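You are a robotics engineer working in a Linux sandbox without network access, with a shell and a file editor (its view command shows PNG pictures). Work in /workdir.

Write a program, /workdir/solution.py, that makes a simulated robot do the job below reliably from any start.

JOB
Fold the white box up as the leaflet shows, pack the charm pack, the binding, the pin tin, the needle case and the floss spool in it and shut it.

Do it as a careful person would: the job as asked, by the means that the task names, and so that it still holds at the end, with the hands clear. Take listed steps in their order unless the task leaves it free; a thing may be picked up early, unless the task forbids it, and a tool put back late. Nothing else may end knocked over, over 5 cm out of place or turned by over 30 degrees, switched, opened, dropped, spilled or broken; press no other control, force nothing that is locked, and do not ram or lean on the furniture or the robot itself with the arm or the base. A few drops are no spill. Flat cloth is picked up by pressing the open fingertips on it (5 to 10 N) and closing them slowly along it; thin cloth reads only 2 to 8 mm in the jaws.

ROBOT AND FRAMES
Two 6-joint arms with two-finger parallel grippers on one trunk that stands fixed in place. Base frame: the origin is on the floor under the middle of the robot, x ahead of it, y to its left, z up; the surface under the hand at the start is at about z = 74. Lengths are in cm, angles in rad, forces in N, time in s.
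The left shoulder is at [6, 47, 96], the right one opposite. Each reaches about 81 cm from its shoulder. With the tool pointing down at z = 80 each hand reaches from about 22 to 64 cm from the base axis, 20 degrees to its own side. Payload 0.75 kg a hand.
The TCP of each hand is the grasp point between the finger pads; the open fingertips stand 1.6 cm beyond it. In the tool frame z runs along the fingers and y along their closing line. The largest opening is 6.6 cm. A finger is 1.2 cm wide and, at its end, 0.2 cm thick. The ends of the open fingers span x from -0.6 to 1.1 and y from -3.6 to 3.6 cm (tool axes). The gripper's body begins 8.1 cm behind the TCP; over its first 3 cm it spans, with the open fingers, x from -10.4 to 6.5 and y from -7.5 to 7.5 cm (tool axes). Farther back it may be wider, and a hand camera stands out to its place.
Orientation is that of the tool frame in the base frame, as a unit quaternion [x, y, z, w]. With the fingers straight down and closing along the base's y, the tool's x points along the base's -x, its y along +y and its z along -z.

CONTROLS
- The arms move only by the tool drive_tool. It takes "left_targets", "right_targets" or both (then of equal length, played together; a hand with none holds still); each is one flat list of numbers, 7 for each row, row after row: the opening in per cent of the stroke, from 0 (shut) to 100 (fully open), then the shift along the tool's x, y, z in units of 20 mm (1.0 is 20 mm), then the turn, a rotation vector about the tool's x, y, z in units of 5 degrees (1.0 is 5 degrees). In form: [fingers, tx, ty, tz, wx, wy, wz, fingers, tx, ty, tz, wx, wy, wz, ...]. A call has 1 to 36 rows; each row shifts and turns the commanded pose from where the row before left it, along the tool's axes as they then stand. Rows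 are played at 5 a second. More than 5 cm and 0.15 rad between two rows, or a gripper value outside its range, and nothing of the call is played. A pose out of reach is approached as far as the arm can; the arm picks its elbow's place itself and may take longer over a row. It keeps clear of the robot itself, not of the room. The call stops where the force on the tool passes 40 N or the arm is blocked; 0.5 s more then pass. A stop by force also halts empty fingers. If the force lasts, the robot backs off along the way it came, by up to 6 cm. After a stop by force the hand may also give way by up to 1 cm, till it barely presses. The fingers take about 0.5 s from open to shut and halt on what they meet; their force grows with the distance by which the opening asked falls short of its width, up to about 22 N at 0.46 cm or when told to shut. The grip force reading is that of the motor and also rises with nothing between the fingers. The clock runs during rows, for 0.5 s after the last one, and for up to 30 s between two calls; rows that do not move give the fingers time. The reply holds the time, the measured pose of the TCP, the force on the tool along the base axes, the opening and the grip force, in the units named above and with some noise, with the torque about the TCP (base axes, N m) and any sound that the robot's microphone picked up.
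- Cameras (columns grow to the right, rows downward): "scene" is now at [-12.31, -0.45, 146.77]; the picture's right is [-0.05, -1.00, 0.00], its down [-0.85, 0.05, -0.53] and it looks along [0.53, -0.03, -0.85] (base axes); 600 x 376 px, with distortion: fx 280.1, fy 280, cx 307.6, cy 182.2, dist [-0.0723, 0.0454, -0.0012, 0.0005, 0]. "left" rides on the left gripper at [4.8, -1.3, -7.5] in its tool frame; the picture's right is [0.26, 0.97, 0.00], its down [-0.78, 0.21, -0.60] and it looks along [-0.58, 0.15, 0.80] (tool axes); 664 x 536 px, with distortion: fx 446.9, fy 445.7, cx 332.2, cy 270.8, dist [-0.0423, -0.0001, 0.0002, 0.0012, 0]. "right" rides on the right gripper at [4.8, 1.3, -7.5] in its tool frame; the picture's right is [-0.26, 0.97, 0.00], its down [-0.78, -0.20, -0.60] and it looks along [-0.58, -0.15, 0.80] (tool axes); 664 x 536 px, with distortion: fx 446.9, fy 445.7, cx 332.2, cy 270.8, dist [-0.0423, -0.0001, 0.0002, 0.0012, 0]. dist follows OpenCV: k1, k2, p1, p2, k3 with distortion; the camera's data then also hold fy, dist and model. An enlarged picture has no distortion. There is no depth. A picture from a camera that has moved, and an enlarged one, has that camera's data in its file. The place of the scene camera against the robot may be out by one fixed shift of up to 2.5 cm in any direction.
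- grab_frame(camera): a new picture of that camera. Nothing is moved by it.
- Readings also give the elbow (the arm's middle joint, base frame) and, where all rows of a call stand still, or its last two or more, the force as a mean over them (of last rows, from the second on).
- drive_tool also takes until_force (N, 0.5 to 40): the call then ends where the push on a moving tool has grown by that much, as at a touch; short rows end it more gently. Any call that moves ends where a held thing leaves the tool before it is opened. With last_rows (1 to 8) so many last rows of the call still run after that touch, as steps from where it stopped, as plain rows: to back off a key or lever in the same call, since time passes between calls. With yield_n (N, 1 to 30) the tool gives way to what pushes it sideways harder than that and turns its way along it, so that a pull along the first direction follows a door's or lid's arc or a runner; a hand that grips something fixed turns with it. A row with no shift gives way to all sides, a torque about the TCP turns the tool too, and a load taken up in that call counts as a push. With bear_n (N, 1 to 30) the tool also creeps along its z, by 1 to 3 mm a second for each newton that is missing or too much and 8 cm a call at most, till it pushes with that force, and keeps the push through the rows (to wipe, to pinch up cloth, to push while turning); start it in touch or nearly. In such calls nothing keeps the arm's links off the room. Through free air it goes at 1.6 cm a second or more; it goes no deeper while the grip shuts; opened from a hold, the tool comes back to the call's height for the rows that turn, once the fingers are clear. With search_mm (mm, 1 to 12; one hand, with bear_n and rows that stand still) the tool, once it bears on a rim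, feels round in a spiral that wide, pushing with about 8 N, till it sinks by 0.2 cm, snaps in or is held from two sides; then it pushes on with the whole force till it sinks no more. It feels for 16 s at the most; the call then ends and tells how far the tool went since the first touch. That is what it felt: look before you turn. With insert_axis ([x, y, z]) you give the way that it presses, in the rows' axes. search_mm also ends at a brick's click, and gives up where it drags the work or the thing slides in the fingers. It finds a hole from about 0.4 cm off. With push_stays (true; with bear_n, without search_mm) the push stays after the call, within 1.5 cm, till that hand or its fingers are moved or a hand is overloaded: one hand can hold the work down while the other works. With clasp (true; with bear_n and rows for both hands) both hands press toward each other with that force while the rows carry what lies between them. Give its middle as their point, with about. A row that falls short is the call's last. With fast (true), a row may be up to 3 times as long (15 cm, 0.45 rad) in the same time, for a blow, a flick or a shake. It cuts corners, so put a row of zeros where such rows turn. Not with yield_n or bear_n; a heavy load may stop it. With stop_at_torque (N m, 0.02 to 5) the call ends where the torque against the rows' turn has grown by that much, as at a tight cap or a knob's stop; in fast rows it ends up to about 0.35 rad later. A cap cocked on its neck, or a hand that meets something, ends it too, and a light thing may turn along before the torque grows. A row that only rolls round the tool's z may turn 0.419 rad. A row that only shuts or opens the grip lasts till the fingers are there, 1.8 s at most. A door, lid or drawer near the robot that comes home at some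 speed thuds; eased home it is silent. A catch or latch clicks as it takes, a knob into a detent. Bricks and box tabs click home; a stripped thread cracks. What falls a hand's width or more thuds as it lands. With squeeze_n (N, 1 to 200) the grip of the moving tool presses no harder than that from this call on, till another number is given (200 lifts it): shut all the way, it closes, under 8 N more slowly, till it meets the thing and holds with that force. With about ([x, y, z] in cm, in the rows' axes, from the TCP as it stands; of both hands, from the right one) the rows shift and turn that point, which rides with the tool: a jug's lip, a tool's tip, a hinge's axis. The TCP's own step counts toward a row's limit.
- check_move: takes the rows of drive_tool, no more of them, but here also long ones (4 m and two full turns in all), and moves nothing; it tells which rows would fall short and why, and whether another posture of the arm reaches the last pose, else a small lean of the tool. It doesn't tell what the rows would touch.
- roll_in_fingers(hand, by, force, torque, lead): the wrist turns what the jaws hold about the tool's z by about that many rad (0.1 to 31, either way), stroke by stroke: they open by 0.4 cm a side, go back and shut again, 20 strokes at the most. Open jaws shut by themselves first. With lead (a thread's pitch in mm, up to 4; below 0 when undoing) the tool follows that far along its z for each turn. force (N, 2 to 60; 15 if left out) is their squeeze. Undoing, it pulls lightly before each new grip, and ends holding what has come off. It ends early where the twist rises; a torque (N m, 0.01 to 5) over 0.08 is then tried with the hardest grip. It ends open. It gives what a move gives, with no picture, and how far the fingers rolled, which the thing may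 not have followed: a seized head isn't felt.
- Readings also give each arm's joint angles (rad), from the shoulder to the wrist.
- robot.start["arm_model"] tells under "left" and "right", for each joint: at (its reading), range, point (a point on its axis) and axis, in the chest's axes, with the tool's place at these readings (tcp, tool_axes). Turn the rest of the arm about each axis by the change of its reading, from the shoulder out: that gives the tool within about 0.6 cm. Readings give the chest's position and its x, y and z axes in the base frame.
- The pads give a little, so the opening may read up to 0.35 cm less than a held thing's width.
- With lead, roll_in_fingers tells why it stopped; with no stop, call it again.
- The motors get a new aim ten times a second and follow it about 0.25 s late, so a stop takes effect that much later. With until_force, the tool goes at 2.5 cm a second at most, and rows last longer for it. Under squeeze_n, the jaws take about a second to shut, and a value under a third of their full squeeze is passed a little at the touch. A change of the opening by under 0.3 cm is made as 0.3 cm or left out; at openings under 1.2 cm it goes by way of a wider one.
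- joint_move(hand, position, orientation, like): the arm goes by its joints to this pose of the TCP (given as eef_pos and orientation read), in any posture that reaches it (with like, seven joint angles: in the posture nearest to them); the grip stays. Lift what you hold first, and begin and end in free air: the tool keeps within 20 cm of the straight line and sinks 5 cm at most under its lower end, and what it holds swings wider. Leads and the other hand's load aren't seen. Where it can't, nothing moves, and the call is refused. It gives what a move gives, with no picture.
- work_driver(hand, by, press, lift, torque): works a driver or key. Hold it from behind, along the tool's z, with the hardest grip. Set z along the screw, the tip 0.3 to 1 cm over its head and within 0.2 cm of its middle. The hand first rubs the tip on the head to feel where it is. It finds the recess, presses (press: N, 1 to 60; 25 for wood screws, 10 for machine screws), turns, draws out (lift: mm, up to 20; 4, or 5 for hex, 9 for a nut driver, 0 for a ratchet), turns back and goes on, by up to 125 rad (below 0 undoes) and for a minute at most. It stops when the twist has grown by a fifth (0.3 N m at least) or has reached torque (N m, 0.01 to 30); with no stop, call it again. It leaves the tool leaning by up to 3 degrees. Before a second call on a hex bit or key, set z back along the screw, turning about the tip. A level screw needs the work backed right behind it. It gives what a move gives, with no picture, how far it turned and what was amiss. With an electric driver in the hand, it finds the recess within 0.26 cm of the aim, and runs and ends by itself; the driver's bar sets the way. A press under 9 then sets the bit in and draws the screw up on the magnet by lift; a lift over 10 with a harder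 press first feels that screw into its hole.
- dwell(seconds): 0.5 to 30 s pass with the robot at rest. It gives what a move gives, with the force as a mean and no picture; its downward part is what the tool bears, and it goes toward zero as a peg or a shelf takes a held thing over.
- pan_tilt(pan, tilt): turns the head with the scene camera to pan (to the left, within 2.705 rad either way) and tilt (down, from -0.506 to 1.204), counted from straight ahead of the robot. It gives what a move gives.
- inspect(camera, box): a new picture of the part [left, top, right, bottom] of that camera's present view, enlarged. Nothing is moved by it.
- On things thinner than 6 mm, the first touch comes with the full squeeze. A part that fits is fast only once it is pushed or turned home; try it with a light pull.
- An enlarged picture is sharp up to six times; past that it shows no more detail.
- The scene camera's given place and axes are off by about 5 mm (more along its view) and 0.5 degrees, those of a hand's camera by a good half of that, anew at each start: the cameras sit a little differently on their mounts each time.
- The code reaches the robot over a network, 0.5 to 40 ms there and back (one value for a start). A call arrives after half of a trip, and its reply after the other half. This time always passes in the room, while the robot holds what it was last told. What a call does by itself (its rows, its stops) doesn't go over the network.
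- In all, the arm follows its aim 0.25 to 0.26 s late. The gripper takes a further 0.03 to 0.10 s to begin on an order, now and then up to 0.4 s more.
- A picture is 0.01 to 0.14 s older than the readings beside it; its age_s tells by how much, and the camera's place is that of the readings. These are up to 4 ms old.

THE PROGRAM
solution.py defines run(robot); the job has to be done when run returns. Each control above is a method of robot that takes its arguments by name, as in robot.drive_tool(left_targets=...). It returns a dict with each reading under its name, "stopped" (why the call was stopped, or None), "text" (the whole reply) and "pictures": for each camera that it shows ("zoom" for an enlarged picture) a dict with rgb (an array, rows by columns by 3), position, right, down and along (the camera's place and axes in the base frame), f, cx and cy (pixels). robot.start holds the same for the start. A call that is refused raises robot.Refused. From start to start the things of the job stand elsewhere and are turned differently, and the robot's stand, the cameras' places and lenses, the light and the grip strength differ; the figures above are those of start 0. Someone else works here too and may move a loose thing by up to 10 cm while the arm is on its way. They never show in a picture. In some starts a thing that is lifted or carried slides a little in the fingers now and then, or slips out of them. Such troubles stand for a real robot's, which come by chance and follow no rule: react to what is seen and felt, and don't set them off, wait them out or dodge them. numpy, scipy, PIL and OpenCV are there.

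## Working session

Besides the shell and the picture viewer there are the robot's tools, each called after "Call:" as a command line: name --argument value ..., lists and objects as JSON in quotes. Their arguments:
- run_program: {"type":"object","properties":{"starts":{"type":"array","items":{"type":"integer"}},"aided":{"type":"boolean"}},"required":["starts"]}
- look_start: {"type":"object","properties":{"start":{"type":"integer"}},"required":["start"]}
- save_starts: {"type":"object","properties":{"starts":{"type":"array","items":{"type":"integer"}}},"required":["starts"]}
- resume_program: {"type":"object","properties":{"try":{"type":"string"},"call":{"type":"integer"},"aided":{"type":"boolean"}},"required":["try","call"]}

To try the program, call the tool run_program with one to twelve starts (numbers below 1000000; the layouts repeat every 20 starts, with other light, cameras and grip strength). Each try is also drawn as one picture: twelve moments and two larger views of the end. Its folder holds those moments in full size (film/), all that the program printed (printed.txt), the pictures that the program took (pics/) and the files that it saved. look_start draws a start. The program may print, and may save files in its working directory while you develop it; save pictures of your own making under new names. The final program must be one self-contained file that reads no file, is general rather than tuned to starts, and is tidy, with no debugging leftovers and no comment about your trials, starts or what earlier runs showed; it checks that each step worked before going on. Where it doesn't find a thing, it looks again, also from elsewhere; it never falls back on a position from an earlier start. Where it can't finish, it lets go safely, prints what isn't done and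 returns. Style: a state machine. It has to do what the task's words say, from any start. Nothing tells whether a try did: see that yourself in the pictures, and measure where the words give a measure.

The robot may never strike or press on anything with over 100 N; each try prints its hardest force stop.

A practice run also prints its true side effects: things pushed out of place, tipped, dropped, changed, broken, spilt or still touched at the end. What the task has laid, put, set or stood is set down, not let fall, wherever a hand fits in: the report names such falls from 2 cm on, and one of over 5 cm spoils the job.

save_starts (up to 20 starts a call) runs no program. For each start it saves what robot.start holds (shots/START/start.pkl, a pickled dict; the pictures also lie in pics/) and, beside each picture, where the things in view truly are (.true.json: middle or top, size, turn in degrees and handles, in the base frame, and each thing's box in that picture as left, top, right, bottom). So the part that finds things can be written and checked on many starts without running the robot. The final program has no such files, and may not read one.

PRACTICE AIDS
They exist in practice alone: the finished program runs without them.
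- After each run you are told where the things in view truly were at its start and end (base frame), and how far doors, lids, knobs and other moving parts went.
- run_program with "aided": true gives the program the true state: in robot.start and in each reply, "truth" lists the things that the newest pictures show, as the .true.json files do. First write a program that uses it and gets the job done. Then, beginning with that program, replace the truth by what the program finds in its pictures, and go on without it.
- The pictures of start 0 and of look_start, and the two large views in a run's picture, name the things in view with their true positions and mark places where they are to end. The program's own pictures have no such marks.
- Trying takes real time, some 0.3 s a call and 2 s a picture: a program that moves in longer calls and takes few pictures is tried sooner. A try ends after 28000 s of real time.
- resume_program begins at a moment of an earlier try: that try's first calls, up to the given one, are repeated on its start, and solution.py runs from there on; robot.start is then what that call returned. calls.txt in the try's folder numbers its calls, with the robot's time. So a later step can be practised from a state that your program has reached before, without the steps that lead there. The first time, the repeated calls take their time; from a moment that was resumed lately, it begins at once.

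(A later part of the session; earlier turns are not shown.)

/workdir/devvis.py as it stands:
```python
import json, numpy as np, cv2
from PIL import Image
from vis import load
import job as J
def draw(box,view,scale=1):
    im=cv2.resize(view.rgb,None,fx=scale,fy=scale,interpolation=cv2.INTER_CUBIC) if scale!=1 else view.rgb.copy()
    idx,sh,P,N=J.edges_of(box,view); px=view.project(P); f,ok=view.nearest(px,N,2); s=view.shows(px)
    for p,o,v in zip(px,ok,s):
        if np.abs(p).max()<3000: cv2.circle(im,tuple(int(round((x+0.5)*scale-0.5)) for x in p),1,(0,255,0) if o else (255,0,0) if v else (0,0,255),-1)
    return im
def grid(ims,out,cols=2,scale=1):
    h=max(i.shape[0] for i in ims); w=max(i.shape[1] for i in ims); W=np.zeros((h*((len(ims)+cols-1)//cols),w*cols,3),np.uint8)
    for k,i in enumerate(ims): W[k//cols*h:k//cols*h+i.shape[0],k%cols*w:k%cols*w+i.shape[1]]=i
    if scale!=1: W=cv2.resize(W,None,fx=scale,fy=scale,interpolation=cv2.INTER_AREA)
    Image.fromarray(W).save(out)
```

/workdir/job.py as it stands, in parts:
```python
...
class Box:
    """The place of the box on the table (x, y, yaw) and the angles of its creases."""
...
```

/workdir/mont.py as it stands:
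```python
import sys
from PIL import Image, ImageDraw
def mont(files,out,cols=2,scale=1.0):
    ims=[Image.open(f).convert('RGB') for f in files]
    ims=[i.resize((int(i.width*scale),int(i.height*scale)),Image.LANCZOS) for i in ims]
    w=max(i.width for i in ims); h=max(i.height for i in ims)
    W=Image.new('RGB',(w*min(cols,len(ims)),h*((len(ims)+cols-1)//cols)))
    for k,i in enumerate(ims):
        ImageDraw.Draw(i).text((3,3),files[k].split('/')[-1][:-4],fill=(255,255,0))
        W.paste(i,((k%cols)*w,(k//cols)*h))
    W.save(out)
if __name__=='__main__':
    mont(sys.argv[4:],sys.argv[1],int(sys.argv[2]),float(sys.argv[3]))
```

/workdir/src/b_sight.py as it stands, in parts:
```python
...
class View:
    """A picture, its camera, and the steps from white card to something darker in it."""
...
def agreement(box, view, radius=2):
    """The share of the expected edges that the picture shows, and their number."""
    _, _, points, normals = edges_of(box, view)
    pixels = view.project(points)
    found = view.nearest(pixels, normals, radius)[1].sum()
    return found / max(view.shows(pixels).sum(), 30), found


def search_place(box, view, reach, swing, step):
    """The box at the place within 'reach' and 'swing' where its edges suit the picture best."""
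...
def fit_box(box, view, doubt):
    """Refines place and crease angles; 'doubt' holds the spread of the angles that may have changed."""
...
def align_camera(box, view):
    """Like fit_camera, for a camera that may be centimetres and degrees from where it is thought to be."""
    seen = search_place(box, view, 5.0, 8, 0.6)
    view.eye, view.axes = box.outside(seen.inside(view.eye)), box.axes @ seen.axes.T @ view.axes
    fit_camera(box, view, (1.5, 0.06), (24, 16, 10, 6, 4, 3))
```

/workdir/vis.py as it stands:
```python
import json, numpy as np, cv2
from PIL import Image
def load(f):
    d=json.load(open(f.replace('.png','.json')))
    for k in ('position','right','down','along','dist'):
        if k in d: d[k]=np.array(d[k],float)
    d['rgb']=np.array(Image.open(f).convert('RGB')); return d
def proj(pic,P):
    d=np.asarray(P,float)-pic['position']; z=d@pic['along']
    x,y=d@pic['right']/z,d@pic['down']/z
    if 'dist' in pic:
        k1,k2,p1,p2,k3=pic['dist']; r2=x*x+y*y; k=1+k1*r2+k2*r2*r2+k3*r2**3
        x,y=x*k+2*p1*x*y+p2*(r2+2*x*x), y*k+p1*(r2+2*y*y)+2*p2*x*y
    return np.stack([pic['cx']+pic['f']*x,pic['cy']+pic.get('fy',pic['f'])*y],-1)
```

Call:
run_program --starts '[1,3,8]' --aided true

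```text
start 1: the program ran to its end; ended at 6 s after 7 calls; force stops 0; side effects: none; picture: runs/060_start1/film.png
truly, at the start (base frame, cm): white box middle [42.2, 22.7, 74.1], turned -7.0 degrees; charm pack middle [52.3, -8.2, 75.7], turned -91.0 degrees; white box inside top [42.3, 22.9, 74.3], turned -7.0 degrees; binding middle [46.7, -15.3, 75.9], turned -95.0 degrees; pin tin middle [42.4, -6.9, 75.7], turned -95.0 degrees; needle case middle [33.3, -7.7, 75.6], turned -101.0 degrees; floss spool middle [37.2, -15.0, 76.0], turned -95.0 degrees; kit box parts board middle [43.0, -11.0, 74.4], turned -95.0 degrees; white box left front ear middle [29.3, 11.9, 74.1], turned to -0.0 degrees (shut 90.0, open 0.0); white box left side middle [30.8, 24.1, 74.1], turned to 0.0 degrees (shut 90.0, open 0.0); white box front wall middle [40.8, 10.7, 74.1], turned to -0.0 degrees (shut 90.0, open 0.0); white box wall top middle [40.5, 8.0, 74.1], turned to -0.0 degrees (shut 90.0, open 0.0); white box inner wall middle [40.2, 5.3, 74.1], turned to 0.0 degrees (shut 90.0, open 0.0); white box left back ear middle [32.2, 36.0, 74.1], turned to 0.0 degrees (shut 90.0, open 0.0); white box right front ear middle [52.3, 9.2, 74.1], turned to -0.0 degrees (shut 90.0, open 0.0); white box right side middle [53.7, 21.3, 74.1], turned to 0.0 degrees (shut 90.0, open 0.0)
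truly, at the end (base frame, cm): white box middle [42.2, 22.7, 74.1], turned -7.0 degrees; charm pack middle [52.3, -8.2, 75.7], turned -91.0 degrees; white box inside top [42.3, 22.9, 74.3], turned -7.0 degrees; binding middle [46.7, -15.3, 75.9], turned -95.0 degrees; pin tin middle [42.4, -6.9, 75.7], turned -95.0 degrees; needle case middle [33.3, -7.7, 75.6], turned -101.0 degrees; floss spool middle [37.2, -15.0, 76.0], turned -95.0 degrees; white box left back ear middle [32.2, 36.0, 74.1], turned to 0.0 degrees (shut 90.0, open 0.0); white box back wall middle [43.7, 34.7, 74.1], turned to -0.0 degrees (shut 90.0, open 0.0); white box left side middle [30.8, 24.1, 74.1], turned to 0.0 degrees (shut 90.0, open 0.0); kit box parts board middle [43.0, -11.0, 74.4], turned -95.0 degrees; white box left lid wing middle [34.6, 47.7, 74.1], turned to 0.0 degrees (shut 90.0, open 0.0); white box lid middle [45.0, 46.1, 74.1], turned to 0.0 degrees (shut 90.0, open 0.0); white box right back ear middle [55.1, 33.3, 74.1], turned to 0.0 degrees (shut 90.0, open 0.0); white box right side middle [53.7, 21.3, 74.1], turned to 0.0 degrees (shut 90.0, open 0.0); white box left front ear middle [29.3, 11.9, 74.1], turned to -0.0 degrees (shut 90.0, open 0.0)
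truly, parts that move: white box left front ear turns from 90 (shut) to 0 (open) degrees: -0 at the start, -0 to -0 on the way, -0 at the end; white box left side turns from 90 (shut) to 0 (open) degrees: 0 at the start, 0 to 0 on the way, 0 at the end; white box front wall turns from 90 (shut) to 0 (open) degrees: -0 at the start, -0 to -0 on the way, -0 at the end; white box wall top turns from 90 (shut) to 0 (open) degrees: -0 at the start, -0 to -0 on the way, -0 at the end; white box inner wall turns from 90 (shut) to 0 (open) degrees: 0 at the start, 0 to 0 on the way, 0 at the end; white box left back ear turns from 90 (shut) to 0 (open) degrees: 0 at the start, 0 to 0 on the way, 0 at the end; white box right front ear turns from 90 (shut) to 0 (open) degrees: -0 at the start, -0 to -0 on the way, -0 at the end; white box right side turns from 90 (shut) to 0 (open) degrees: 0 at the start, 0 to 0 on the way, 0 at the end
FAILED Trouble('the box is not to be seen')
find_blank 7 [42.2 22.7 -6.9]

start 3: the program ran to its end; ended at 99 s after 85 calls; force stops 0; side effects: none; picture: runs/060_start3/film.png
truly, at the start (base frame, cm): white box middle [41.9, 22.9, 74.1], turned 24.0 degrees; charm pack middle [52.8, -8.3, 75.7], turned -83.0 degrees; white box inside top [41.8, 23.0, 74.3], turned 24.0 degrees; binding middle [48.2, -16.0, 75.9], turned -87.0 degrees; pin tin middle [42.8, -8.3, 75.7], turned -87.0 degrees; needle case middle [33.9, -10.2, 75.6], turned -93.0 degrees; floss spool middle [38.7, -17.0, 76.0], turned -87.0 degrees; white box left side middle [31.3, 18.3, 74.1], turned to 0.0 degrees (shut 90.0, open 0.0); kit box parts board middle [44.0, -12.2, 74.4], turned -87.0 degrees; white box front wall middle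 [46.7, 11.8, 74.1], turned to -0.0 degrees (shut 90.0, open 0.0); white box left front ear middle [36.2, 7.1, 74.1], turned to -0.0 degrees (shut 90.0, open 0.0); white box left back ear middle [26.5, 29.3, 74.1], turned to 0.0 degrees (shut 90.0, open 0.0); white box back wall middle [37.1, 34.0, 74.1], turned to -0.0 degrees (shut 90.0, open 0.0); white box wall top middle [47.8, 9.3, 74.1], turned to -0.0 degrees (shut 90.0, open 0.0); white box right side middle [52.5, 27.5, 74.1], turned to 0.0 degrees (shut 90.0, open 0.0); white box inner wall middle [48.9, 6.8, 74.1], turned to 0.0 degrees (shut 90.0, open 0.0)
truly, at the end (base frame, cm): white box middle [43.9, 21.0, 74.1], turned 17.0 degrees; charm pack middle [52.8, -8.3, 75.7], turned -83.0 degrees; white box inside top [43.9, 21.2, 74.3], turned 17.0 degrees; binding middle [48.2, -16.0, 75.9], turned -87.0 degrees; pin tin middle [42.8, -8.3, 75.7], turned -87.0 degrees; needle case middle [33.9, -10.2, 75.6], turned -93.0 degrees; floss spool middle [38.7, -17.0, 76.0], turned -87.0 degrees; white box back wall middle [40.4, 32.6, 74.2], turned to 0.0 degrees (shut 90.0, open 0.0); white box left back ear middle [29.4, 29.1, 74.2], turned to 0.1 degrees (shut 90.0, open 0.0); white box lid middle [36.9, 43.6, 74.2], turned to -0.0 degrees (shut 90.0, open 0.0); white box left lid wing middle [26.7, 40.8, 74.2], turned to 0.0 degrees (shut 90.0, open 0.0); kit box parts board middle [44.0, -12.2, 74.4], turned -87.0 degrees; white box left side middle [32.9, 17.6, 74.2], turned to 0.1 degrees (shut 90.0, open 0.0); white box right back ear middle [51.4, 35.9, 74.2], turned to 0.3 degrees (shut 90.0, open 0.0); white box right lid wing middle [46.9, 47.0, 74.2], turned to 0.1 degrees (shut 90.0, open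 0.0); white box right side middle [55.0, 24.5, 74.2], turned to 0.2 degrees (shut 90.0, open 0.0)
truly, parts that move: white box left side turns from 90 (shut) to 0 (open) degrees: 0 at the start, 0 to 0.1 on the way, 0.1 at the end; white box front wall turns from 90 (shut) to 0 (open) degrees: -0 at the start, -0 to 0.1 on the way, 0.1 at the end; white box left front ear turns from 90 (shut) to 0 (open) degrees: -0 at the start, -0 to -0 on the way, 0 at the end; white box left back ear turns from 90 (shut) to 0 (open) degrees: 0 at the start, 0 to 0.1 on the way, 0.1 at the end; white box back wall turns from 90 (shut) to 0 (open) degrees: -0 at the start, -0 to 0.1 on the way, 0 at the end; white box wall top turns from 90 (shut) to 0 (open) degrees: -0 at the start, -0 to -0 on the way, 0 at the end; white box right side turns from 90 (shut) to 0 (open) degrees: 0 at the start, 0 to 0.2 on the way, 0.2 at the end; white box inner wall turns from 90 (shut) to 0 (open) degrees: 0 at the start, 0 to 0 on the way, 0 at the end
FAILED Trouble('could not slide the box')
fold_sides 85 [43.9 21.  17.1]

start 8: the program ran to its end; ended at 0 s after 1 calls; force stops 0; side effects: none; picture: runs/060_start8/film.png
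truly, at the start (base frame, cm): white box middle [45.5, 19.2, 74.1], turned -12.0 degrees; charm pack middle [51.7, -8.6, 75.7], turned -84.0 degrees; white box inside top [45.5, 19.4, 74.3], turned -12.0 degrees; binding middle [46.9, -16.3, 75.9], turned -88.0 degrees; pin tin middle [41.6, -8.5, 75.7], turned -88.0 degrees; needle case middle [32.7, -10.3, 75.6], turned -94.0 degrees; floss spool middle [37.4, -17.1, 76.0], turned -88.0 degrees; white box left front ear middle [31.6, 9.7, 74.1], turned to -0.0 degrees (shut 90.0, open 0.0); white box left side middle [34.2, 21.7, 74.1], turned to 0.0 degrees (shut 90.0, open 0.0); white box front wall middle [42.9, 7.4, 74.1], turned to -0.0 degrees (shut 90.0, open 0.0); white box wall top middle [42.3, 4.8, 74.1], turned to -0.0 degrees (shut 90.0, open 0.0); kit box parts board middle [42.8, -12.4, 74.4], turned -88.0 degrees; white box inner wall middle [41.8, 2.1, 74.1], turned to 0.0 degrees (shut 90.0, open 0.0); white box left back ear middle [36.8, 33.4, 74.1], turned to 0.0 degrees (shut 90.0, open 0.0); white box back wall middle [48.1, 31.0, 74.1], turned to -0.0 degrees (shut 90.0, open 0.0); white box right front ear middle [54.2, 4.8, 74.1], turned to -0.0 degrees (shut 90.0, open 0.0)
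truly, at the end (base frame, cm): white box middle [45.5, 19.2, 74.1], turned -12.0 degrees; charm pack middle [51.7, -8.6, 75.7], turned -84.0 degrees; white box inside top [45.5, 19.4, 74.3], turned -12.0 degrees; binding middle [46.9, -16.3, 75.9], turned -88.0 degrees; pin tin middle [41.6, -8.5, 75.7], turned -88.0 degrees; needle case middle [32.7, -10.3, 75.6], turned -94.0 degrees; floss spool middle [37.4, -17.1, 76.0], turned -88.0 degrees; white box left front ear middle [31.6, 9.7, 74.1], turned to -0.0 degrees (shut 90.0, open 0.0); white box left side middle [34.2, 21.7, 74.1], turned to 0.0 degrees (shut 90.0, open 0.0); white box front wall middle [42.9, 7.4, 74.1], turned to -0.0 degrees (shut 90.0, open 0.0); white box wall top middle [42.3, 4.8, 74.1], turned to -0.0 degrees (shut 90.0, open 0.0); kit box parts board middle [42.8, -12.4, 74.4], turned -88.0 degrees; white box inner wall middle [41.8, 2.1, 74.1], turned to 0.0 degrees (shut 90.0, open 0.0); white box left back ear middle [36.8, 33.4, 74.1], turned to 0.0 degrees (shut 90.0, open 0.0); white box back wall middle [48.1, 31.0, 74.1], turned to -0.0 degrees (shut 90.0, open 0.0); white box right front ear middle [54.2, 4.8, 74.1], turned to -0.0 degrees (shut 90.0, open 0.0)
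truly, parts that move: white box left front ear turns from 90 (shut) to 0 (open) degrees: -0 at the start, -0 to -0 on the way, -0 at the end; white box left side turns from 90 (shut) to 0 (open) degrees: 0 at the start, 0 to 0 on the way, 0 at the end; white box front wall turns from 90 (shut) to 0 (open) degrees: -0 at the start, -0 to -0 on the way, -0 at the end; white box wall top turns from 90 (shut) to 0 (open) degrees: -0 at the start, -0 to -0 on the way, -0 at the end; white box inner wall turns from 90 (shut) to 0 (open) degrees: 0 at the start, 0 to 0 on the way, 0 at the end; white box left back ear turns from 90 (shut) to 0 (open) degrees: 0 at the start, 0 to 0 on the way, 0 at the end; white box back wall turns from 90 (shut) to 0 (open) degrees: -0 at the start, -0 to -0 on the way, -0 at the end; white box right front ear turns from 90 (shut) to 0 (open) degrees: -0 at the start, -0 to -0 on the way, -0 at the end
FAILED Refused('100.15151515151516 is not a number from 0 to 100')
find_blank 0 [ 45.5  19.2 -12.5]
```

```bash
cd /workdir; cut -c1-170 runs/060_start1/log.txt | head -9; grep -v "calibrate:" runs/060_start3/log.txt | cut -c1-170 | head -48; ls runs/060_start1/pics; python3 mont.py v/m.png 2 1 runs/060_start1/pics/*.png
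```

```text
== find_blank @0
[1] find_blank:902 r p=[-10.1 -46.9  28.1] e=[-0.1  0.1  0.1] F=[6 6 2] w=6.6 g=0 | box[42.2 22.7 -6.9] 
[2] find_blank:902 l p=[-6.9 11.1 29.9] e=[ 0.1  0.1 -0.1] F=[ 6 -5  2] w=6.6 g=0 | 
[3] face_table:618 pan_tilt | 
[4] face_table:619 grab_frame | 
[5] look:640 inspect | 
[6] look:640 inspect | 
[7] look:644 inspect | 
Traceback (most recent call last):
== find_blank @0
[1] find_blank:902 r p=[-10.  -46.8  28.2] e=[-0.   0.2  0.2] F=[6 7 3] w=6.6 g=0 | box[41.9 22.9 23.5] 
[2] find_blank:902 l p=[-7.2 10.9 29.9] e=[-0.2 -0.1 -0.1] F=[ 7 -5  2] w=6.6 g=0 | 
[3] face_table:618 pan_tilt | 
[4] face_table:619 grab_frame | 
[5] look:640 inspect | 
[6] look:640 inspect | 
[7] look:644 inspect | 
   LOOK 0.7s place=[41.4 23.4 23.6] err=[-0.46  0.51  0.1 ] 
[9] look:574 grab_frame | 
[11] look:574 grab_frame | 
[13] look:574 grab_frame | 
[15] look:574 grab_frame | 
[17] look:574 grab_frame | 
[19] look:574 grab_frame | 
[21] look:574 grab_frame | 
[24] look:574 grab_frame | 
[26] look:574 grab_frame | 
[28] look:574 grab_frame | 
[30] look:574 grab_frame | 
[32] look:574 grab_frame | 
[34] look:640 inspect | 
   LOOK 0.2s place=[41.4 23.4 23.6] err=[-0.45  0.5   0.12] 
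== fold_sides @35
[36] press_on:693 l p=[-0.   2.   7.4] e=[-0.  -0.  -0.1] F=[-4  7  2] w=6.6 g=0 | 
[37] press_on:694 l p=[0.1 1.9 1.1] e=[ 0.1 -0.1 -0.1] F=[ 1 -1  3] w=6.6 g=0 | 
[38] press_on:695 l p=[0.  1.9 0.3] e=[ 0.  -0.1  0.2] F=[ 3 -2 15] w=6.6 g=0 | 
[39] press_on:698 l p=[-0.   1.9  0.3] e=[-0.  0.  0.] F=[-2  4  4] w=6.58 g=0 | 
[40] press_on:698 l p=[-0.   1.9  0.3] e=[-0.  0.  0.] F=[ 2 -1 12] w=6.58 g=0 | 
[41] drag:717 l p=[ 0.6 -0.8  0.3] e=[-0.7 -0.5 -0. ] F=[-10  12  23] w=6.6 g=0 | box[43.3 22.  20.2] 
[42] drag:720 l p=[ 0.6 -0.8  0.4] e=[ 0. -0.  0.] F=[ 5 -8 14] w=6.53 g=0 | 
[43] lift_off:708 l p=[-0.4  1.1  7.4] e=[-0.1  0.  -0.1] F=[-1  1 -4] w=6.6 g=0 | 
[44] inspect_box:887 l p=[-8.3 10.2 30. ] e=[-0.3  0.1 -0. ] F=[ 0 -1 -5] w=6.6 g=0 | 
[45] look:640 inspect | 
[46] look:640 inspect | 
[47] look:644 inspect | 
   LOOK 0.7s place=[43.8 22.3 21. ] err=[0.46 0.33 0.86] 
[48] press_on:693 l p=[0.1 2.  7.4] e=[ 0.1  0.  -0.1] F=[-5  7  0] w=6.6 g=0 | 
[49] press_on:694 l p=[-0.1  2.1  1.4] e=[-0.1  0.1  0.2] F=[ 2 -1  3] w=6.6 g=0 | 
[50] press_on:694 l p=[-0.1  1.9  1.1] e=[-0.1 -0.1 -0.1] F=[-5  7  3] w=6.6 g=0 | 
[51] press_on:695 l p=[0.  2.  0.3] e=[0.  0.  0.2] F=[ 1 -1 12] w=6.6 g=0 | 
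[52] press_on:698 l p=[-0.   2.1  0.3] e=[-0.  0.  0.] F=[ 3 -4  4] w=6.6 g=0 | 
[53] press_on:698 l p=[-0.   2.1  0.3] e=[-0.  0.  0.] F=[ 5 -7 11] w=6.6 g=0 | 
[54] drag:717 l p=[0.3 0.7 0.3] e=[ 0.  -0.5  0. ] F=[-6 11 21] w=6.6 g=0 | box[43.9 21.  17.4] 
[55] drag:720 l p=[0.3 0.7 0.3] e=[ 0. -0. -0.] F=[-4  5 22] w=6.6 g=0 | 
[56] lift_off:708 l p=[0.1 1.6 7.1] e=[-0.2  0.  -0.4] F=[ 0  1 -4] w=6.6 g=0 | 
[57] inspect_box:887 l p=[-7.9 10.2 30.6] e=[0.1 0.1 0.6] F=[-1  0 -4] w=6.6 g=0 | 
[58] look:640 inspect | 
000_left.json
000_left.png
000_right.json
000_right.png
000_scene.json
000_scene.png
004_scene.json
004_scene.png
005_zoom.json
005_zoom.png
006_zoom.json
006_zoom.png
007_zoom.json
007_zoom.png
```

View /workdir/v/m.png

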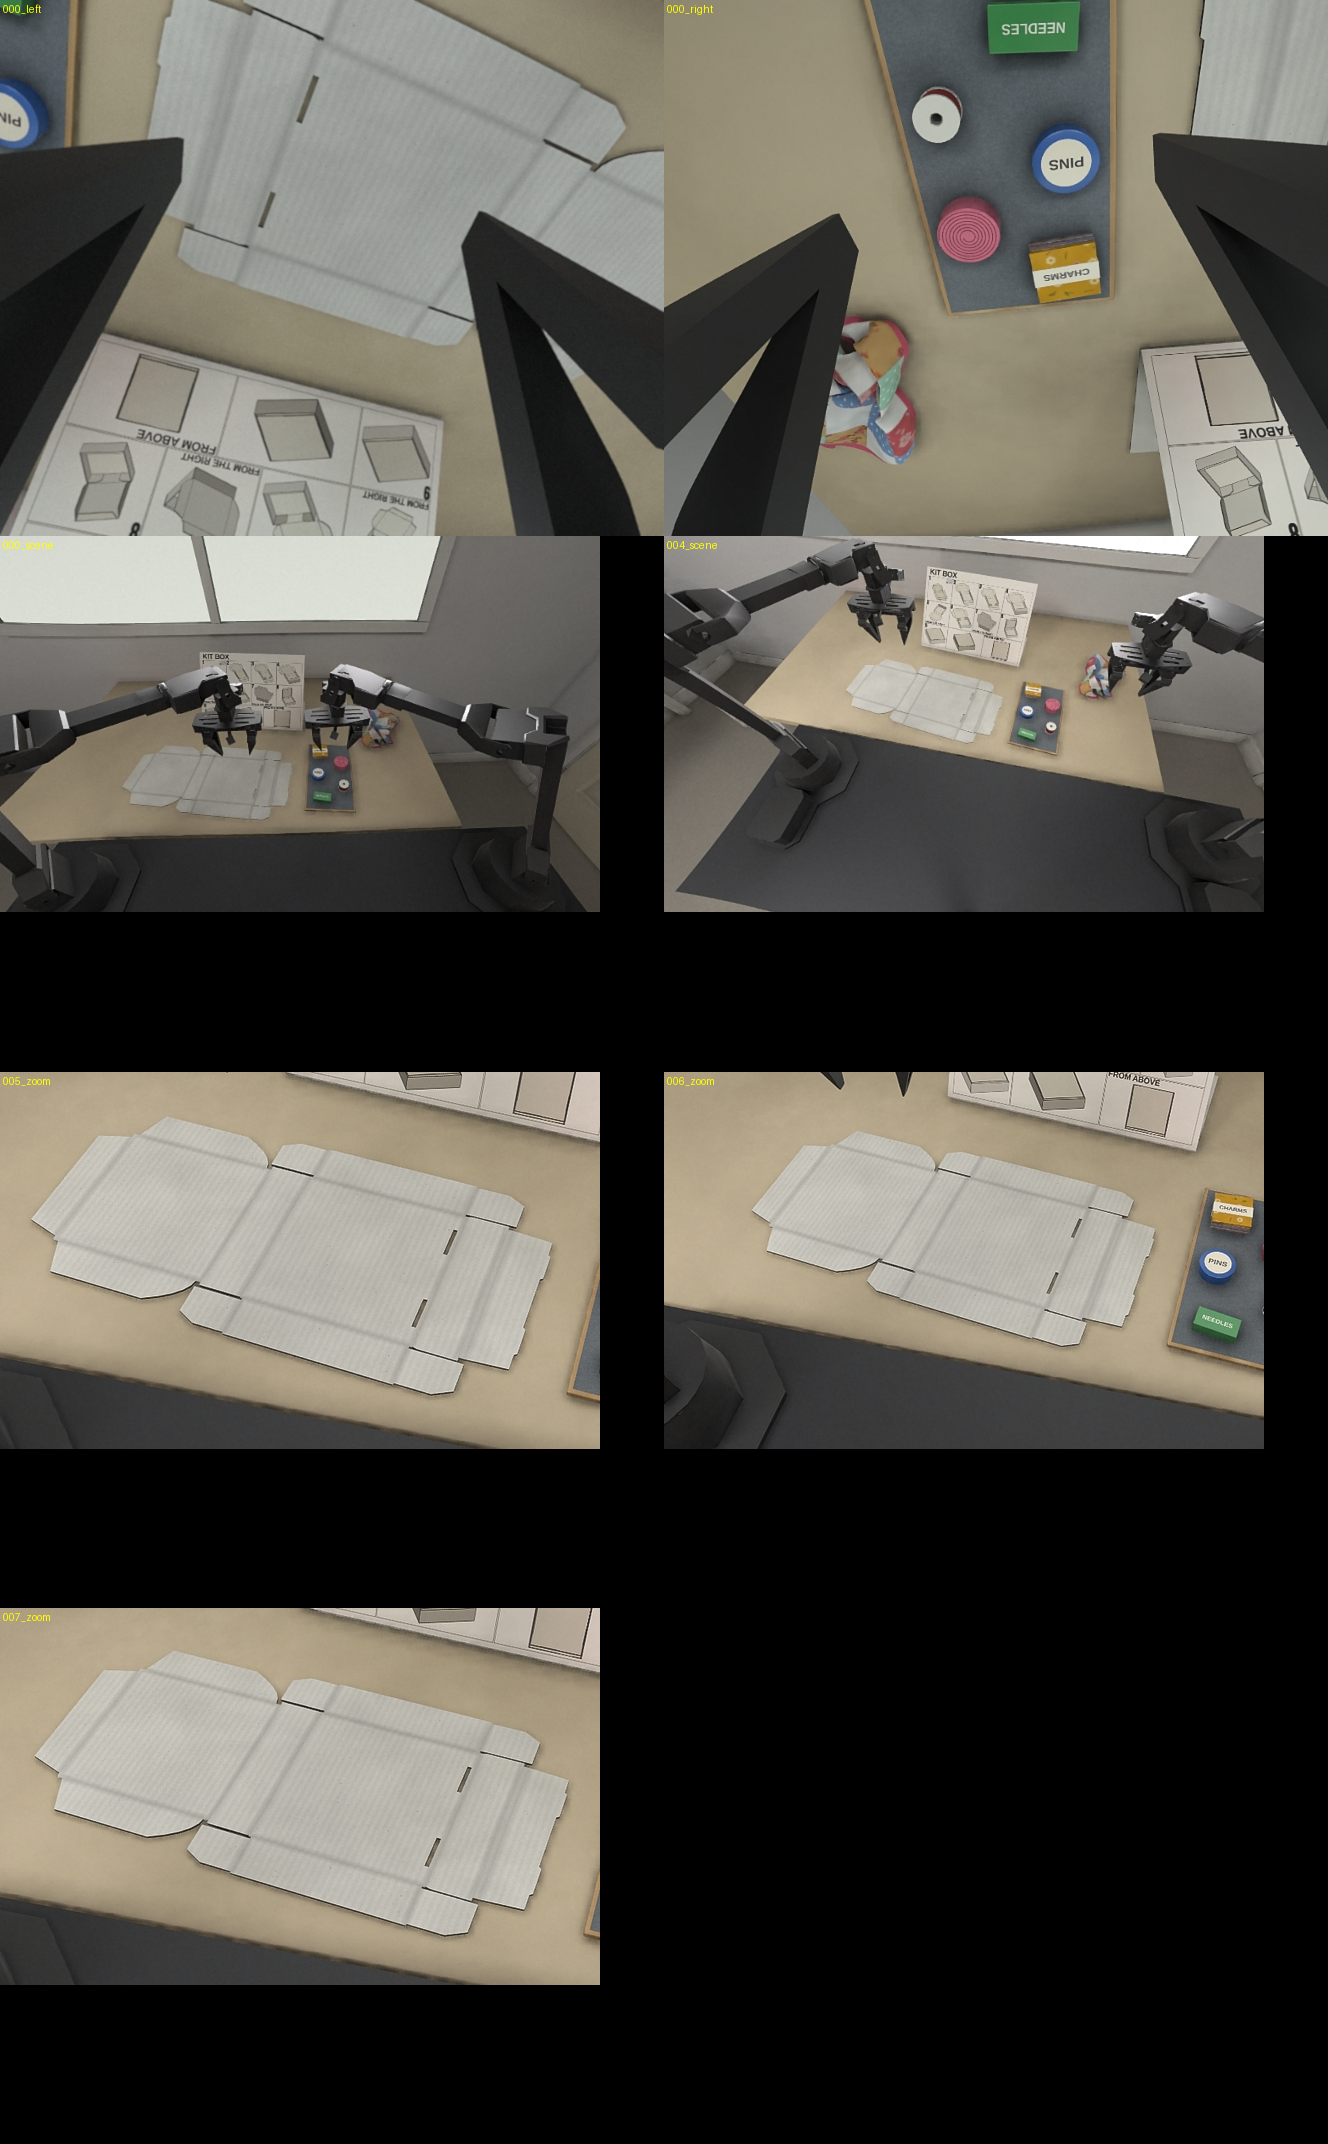

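```bash
cd /workdir && cat > t.py <<'E'
from devvis import *
np.set_printoptions(precision=2,suppress=True)
v=J.View(load('runs/060_start1/pics/007_zoom.png'))
b=J.Box((42.2,22.7,-6.9)); b=J.search_place(b,v,3,9,.5); print(b.place); b=J.fit_box(b,v,{}); print(b.place,J.agreement(b,v))
print(v.rgb[70:85,350], v.rgb[282:296,250])
im=draw(b,v,2)
J.align_camera(b,v); print(J.agreement(b,v))
grid([im],'v/m.png',1)
E
python3 t.py
```

```text
[42.2  22.7  -6.92]
[42.21 22.53 -7.04] (np.float64(0.5162162162162162), np.int64(191))
[[177 163 133]
 [175 161 134]
 [177 162 135]
 [177 161 134]
 [173 159 131]
 [172 159 130]
 [169 157 128]
 [166 154 128]
 [165 156 136]
 [196 191 177]
 [193 191 180]
 [192 190 181]
 [194 192 184]
 [194 191 182]
 [194 191 181]] [[173 159 133]
 [175 159 133]
 [174 159 133]
 [174 161 133]
 [175 160 133]
 [175 161 135]
 [175 162 135]
 [174 159 134]
 [174 160 133]
 [174 161 133]
 [173 159 132]
 [174 160 133]
 [173 159 133]
 [172 158 133]]
(np.float64(0.981081081081081), np.int64(363))
```

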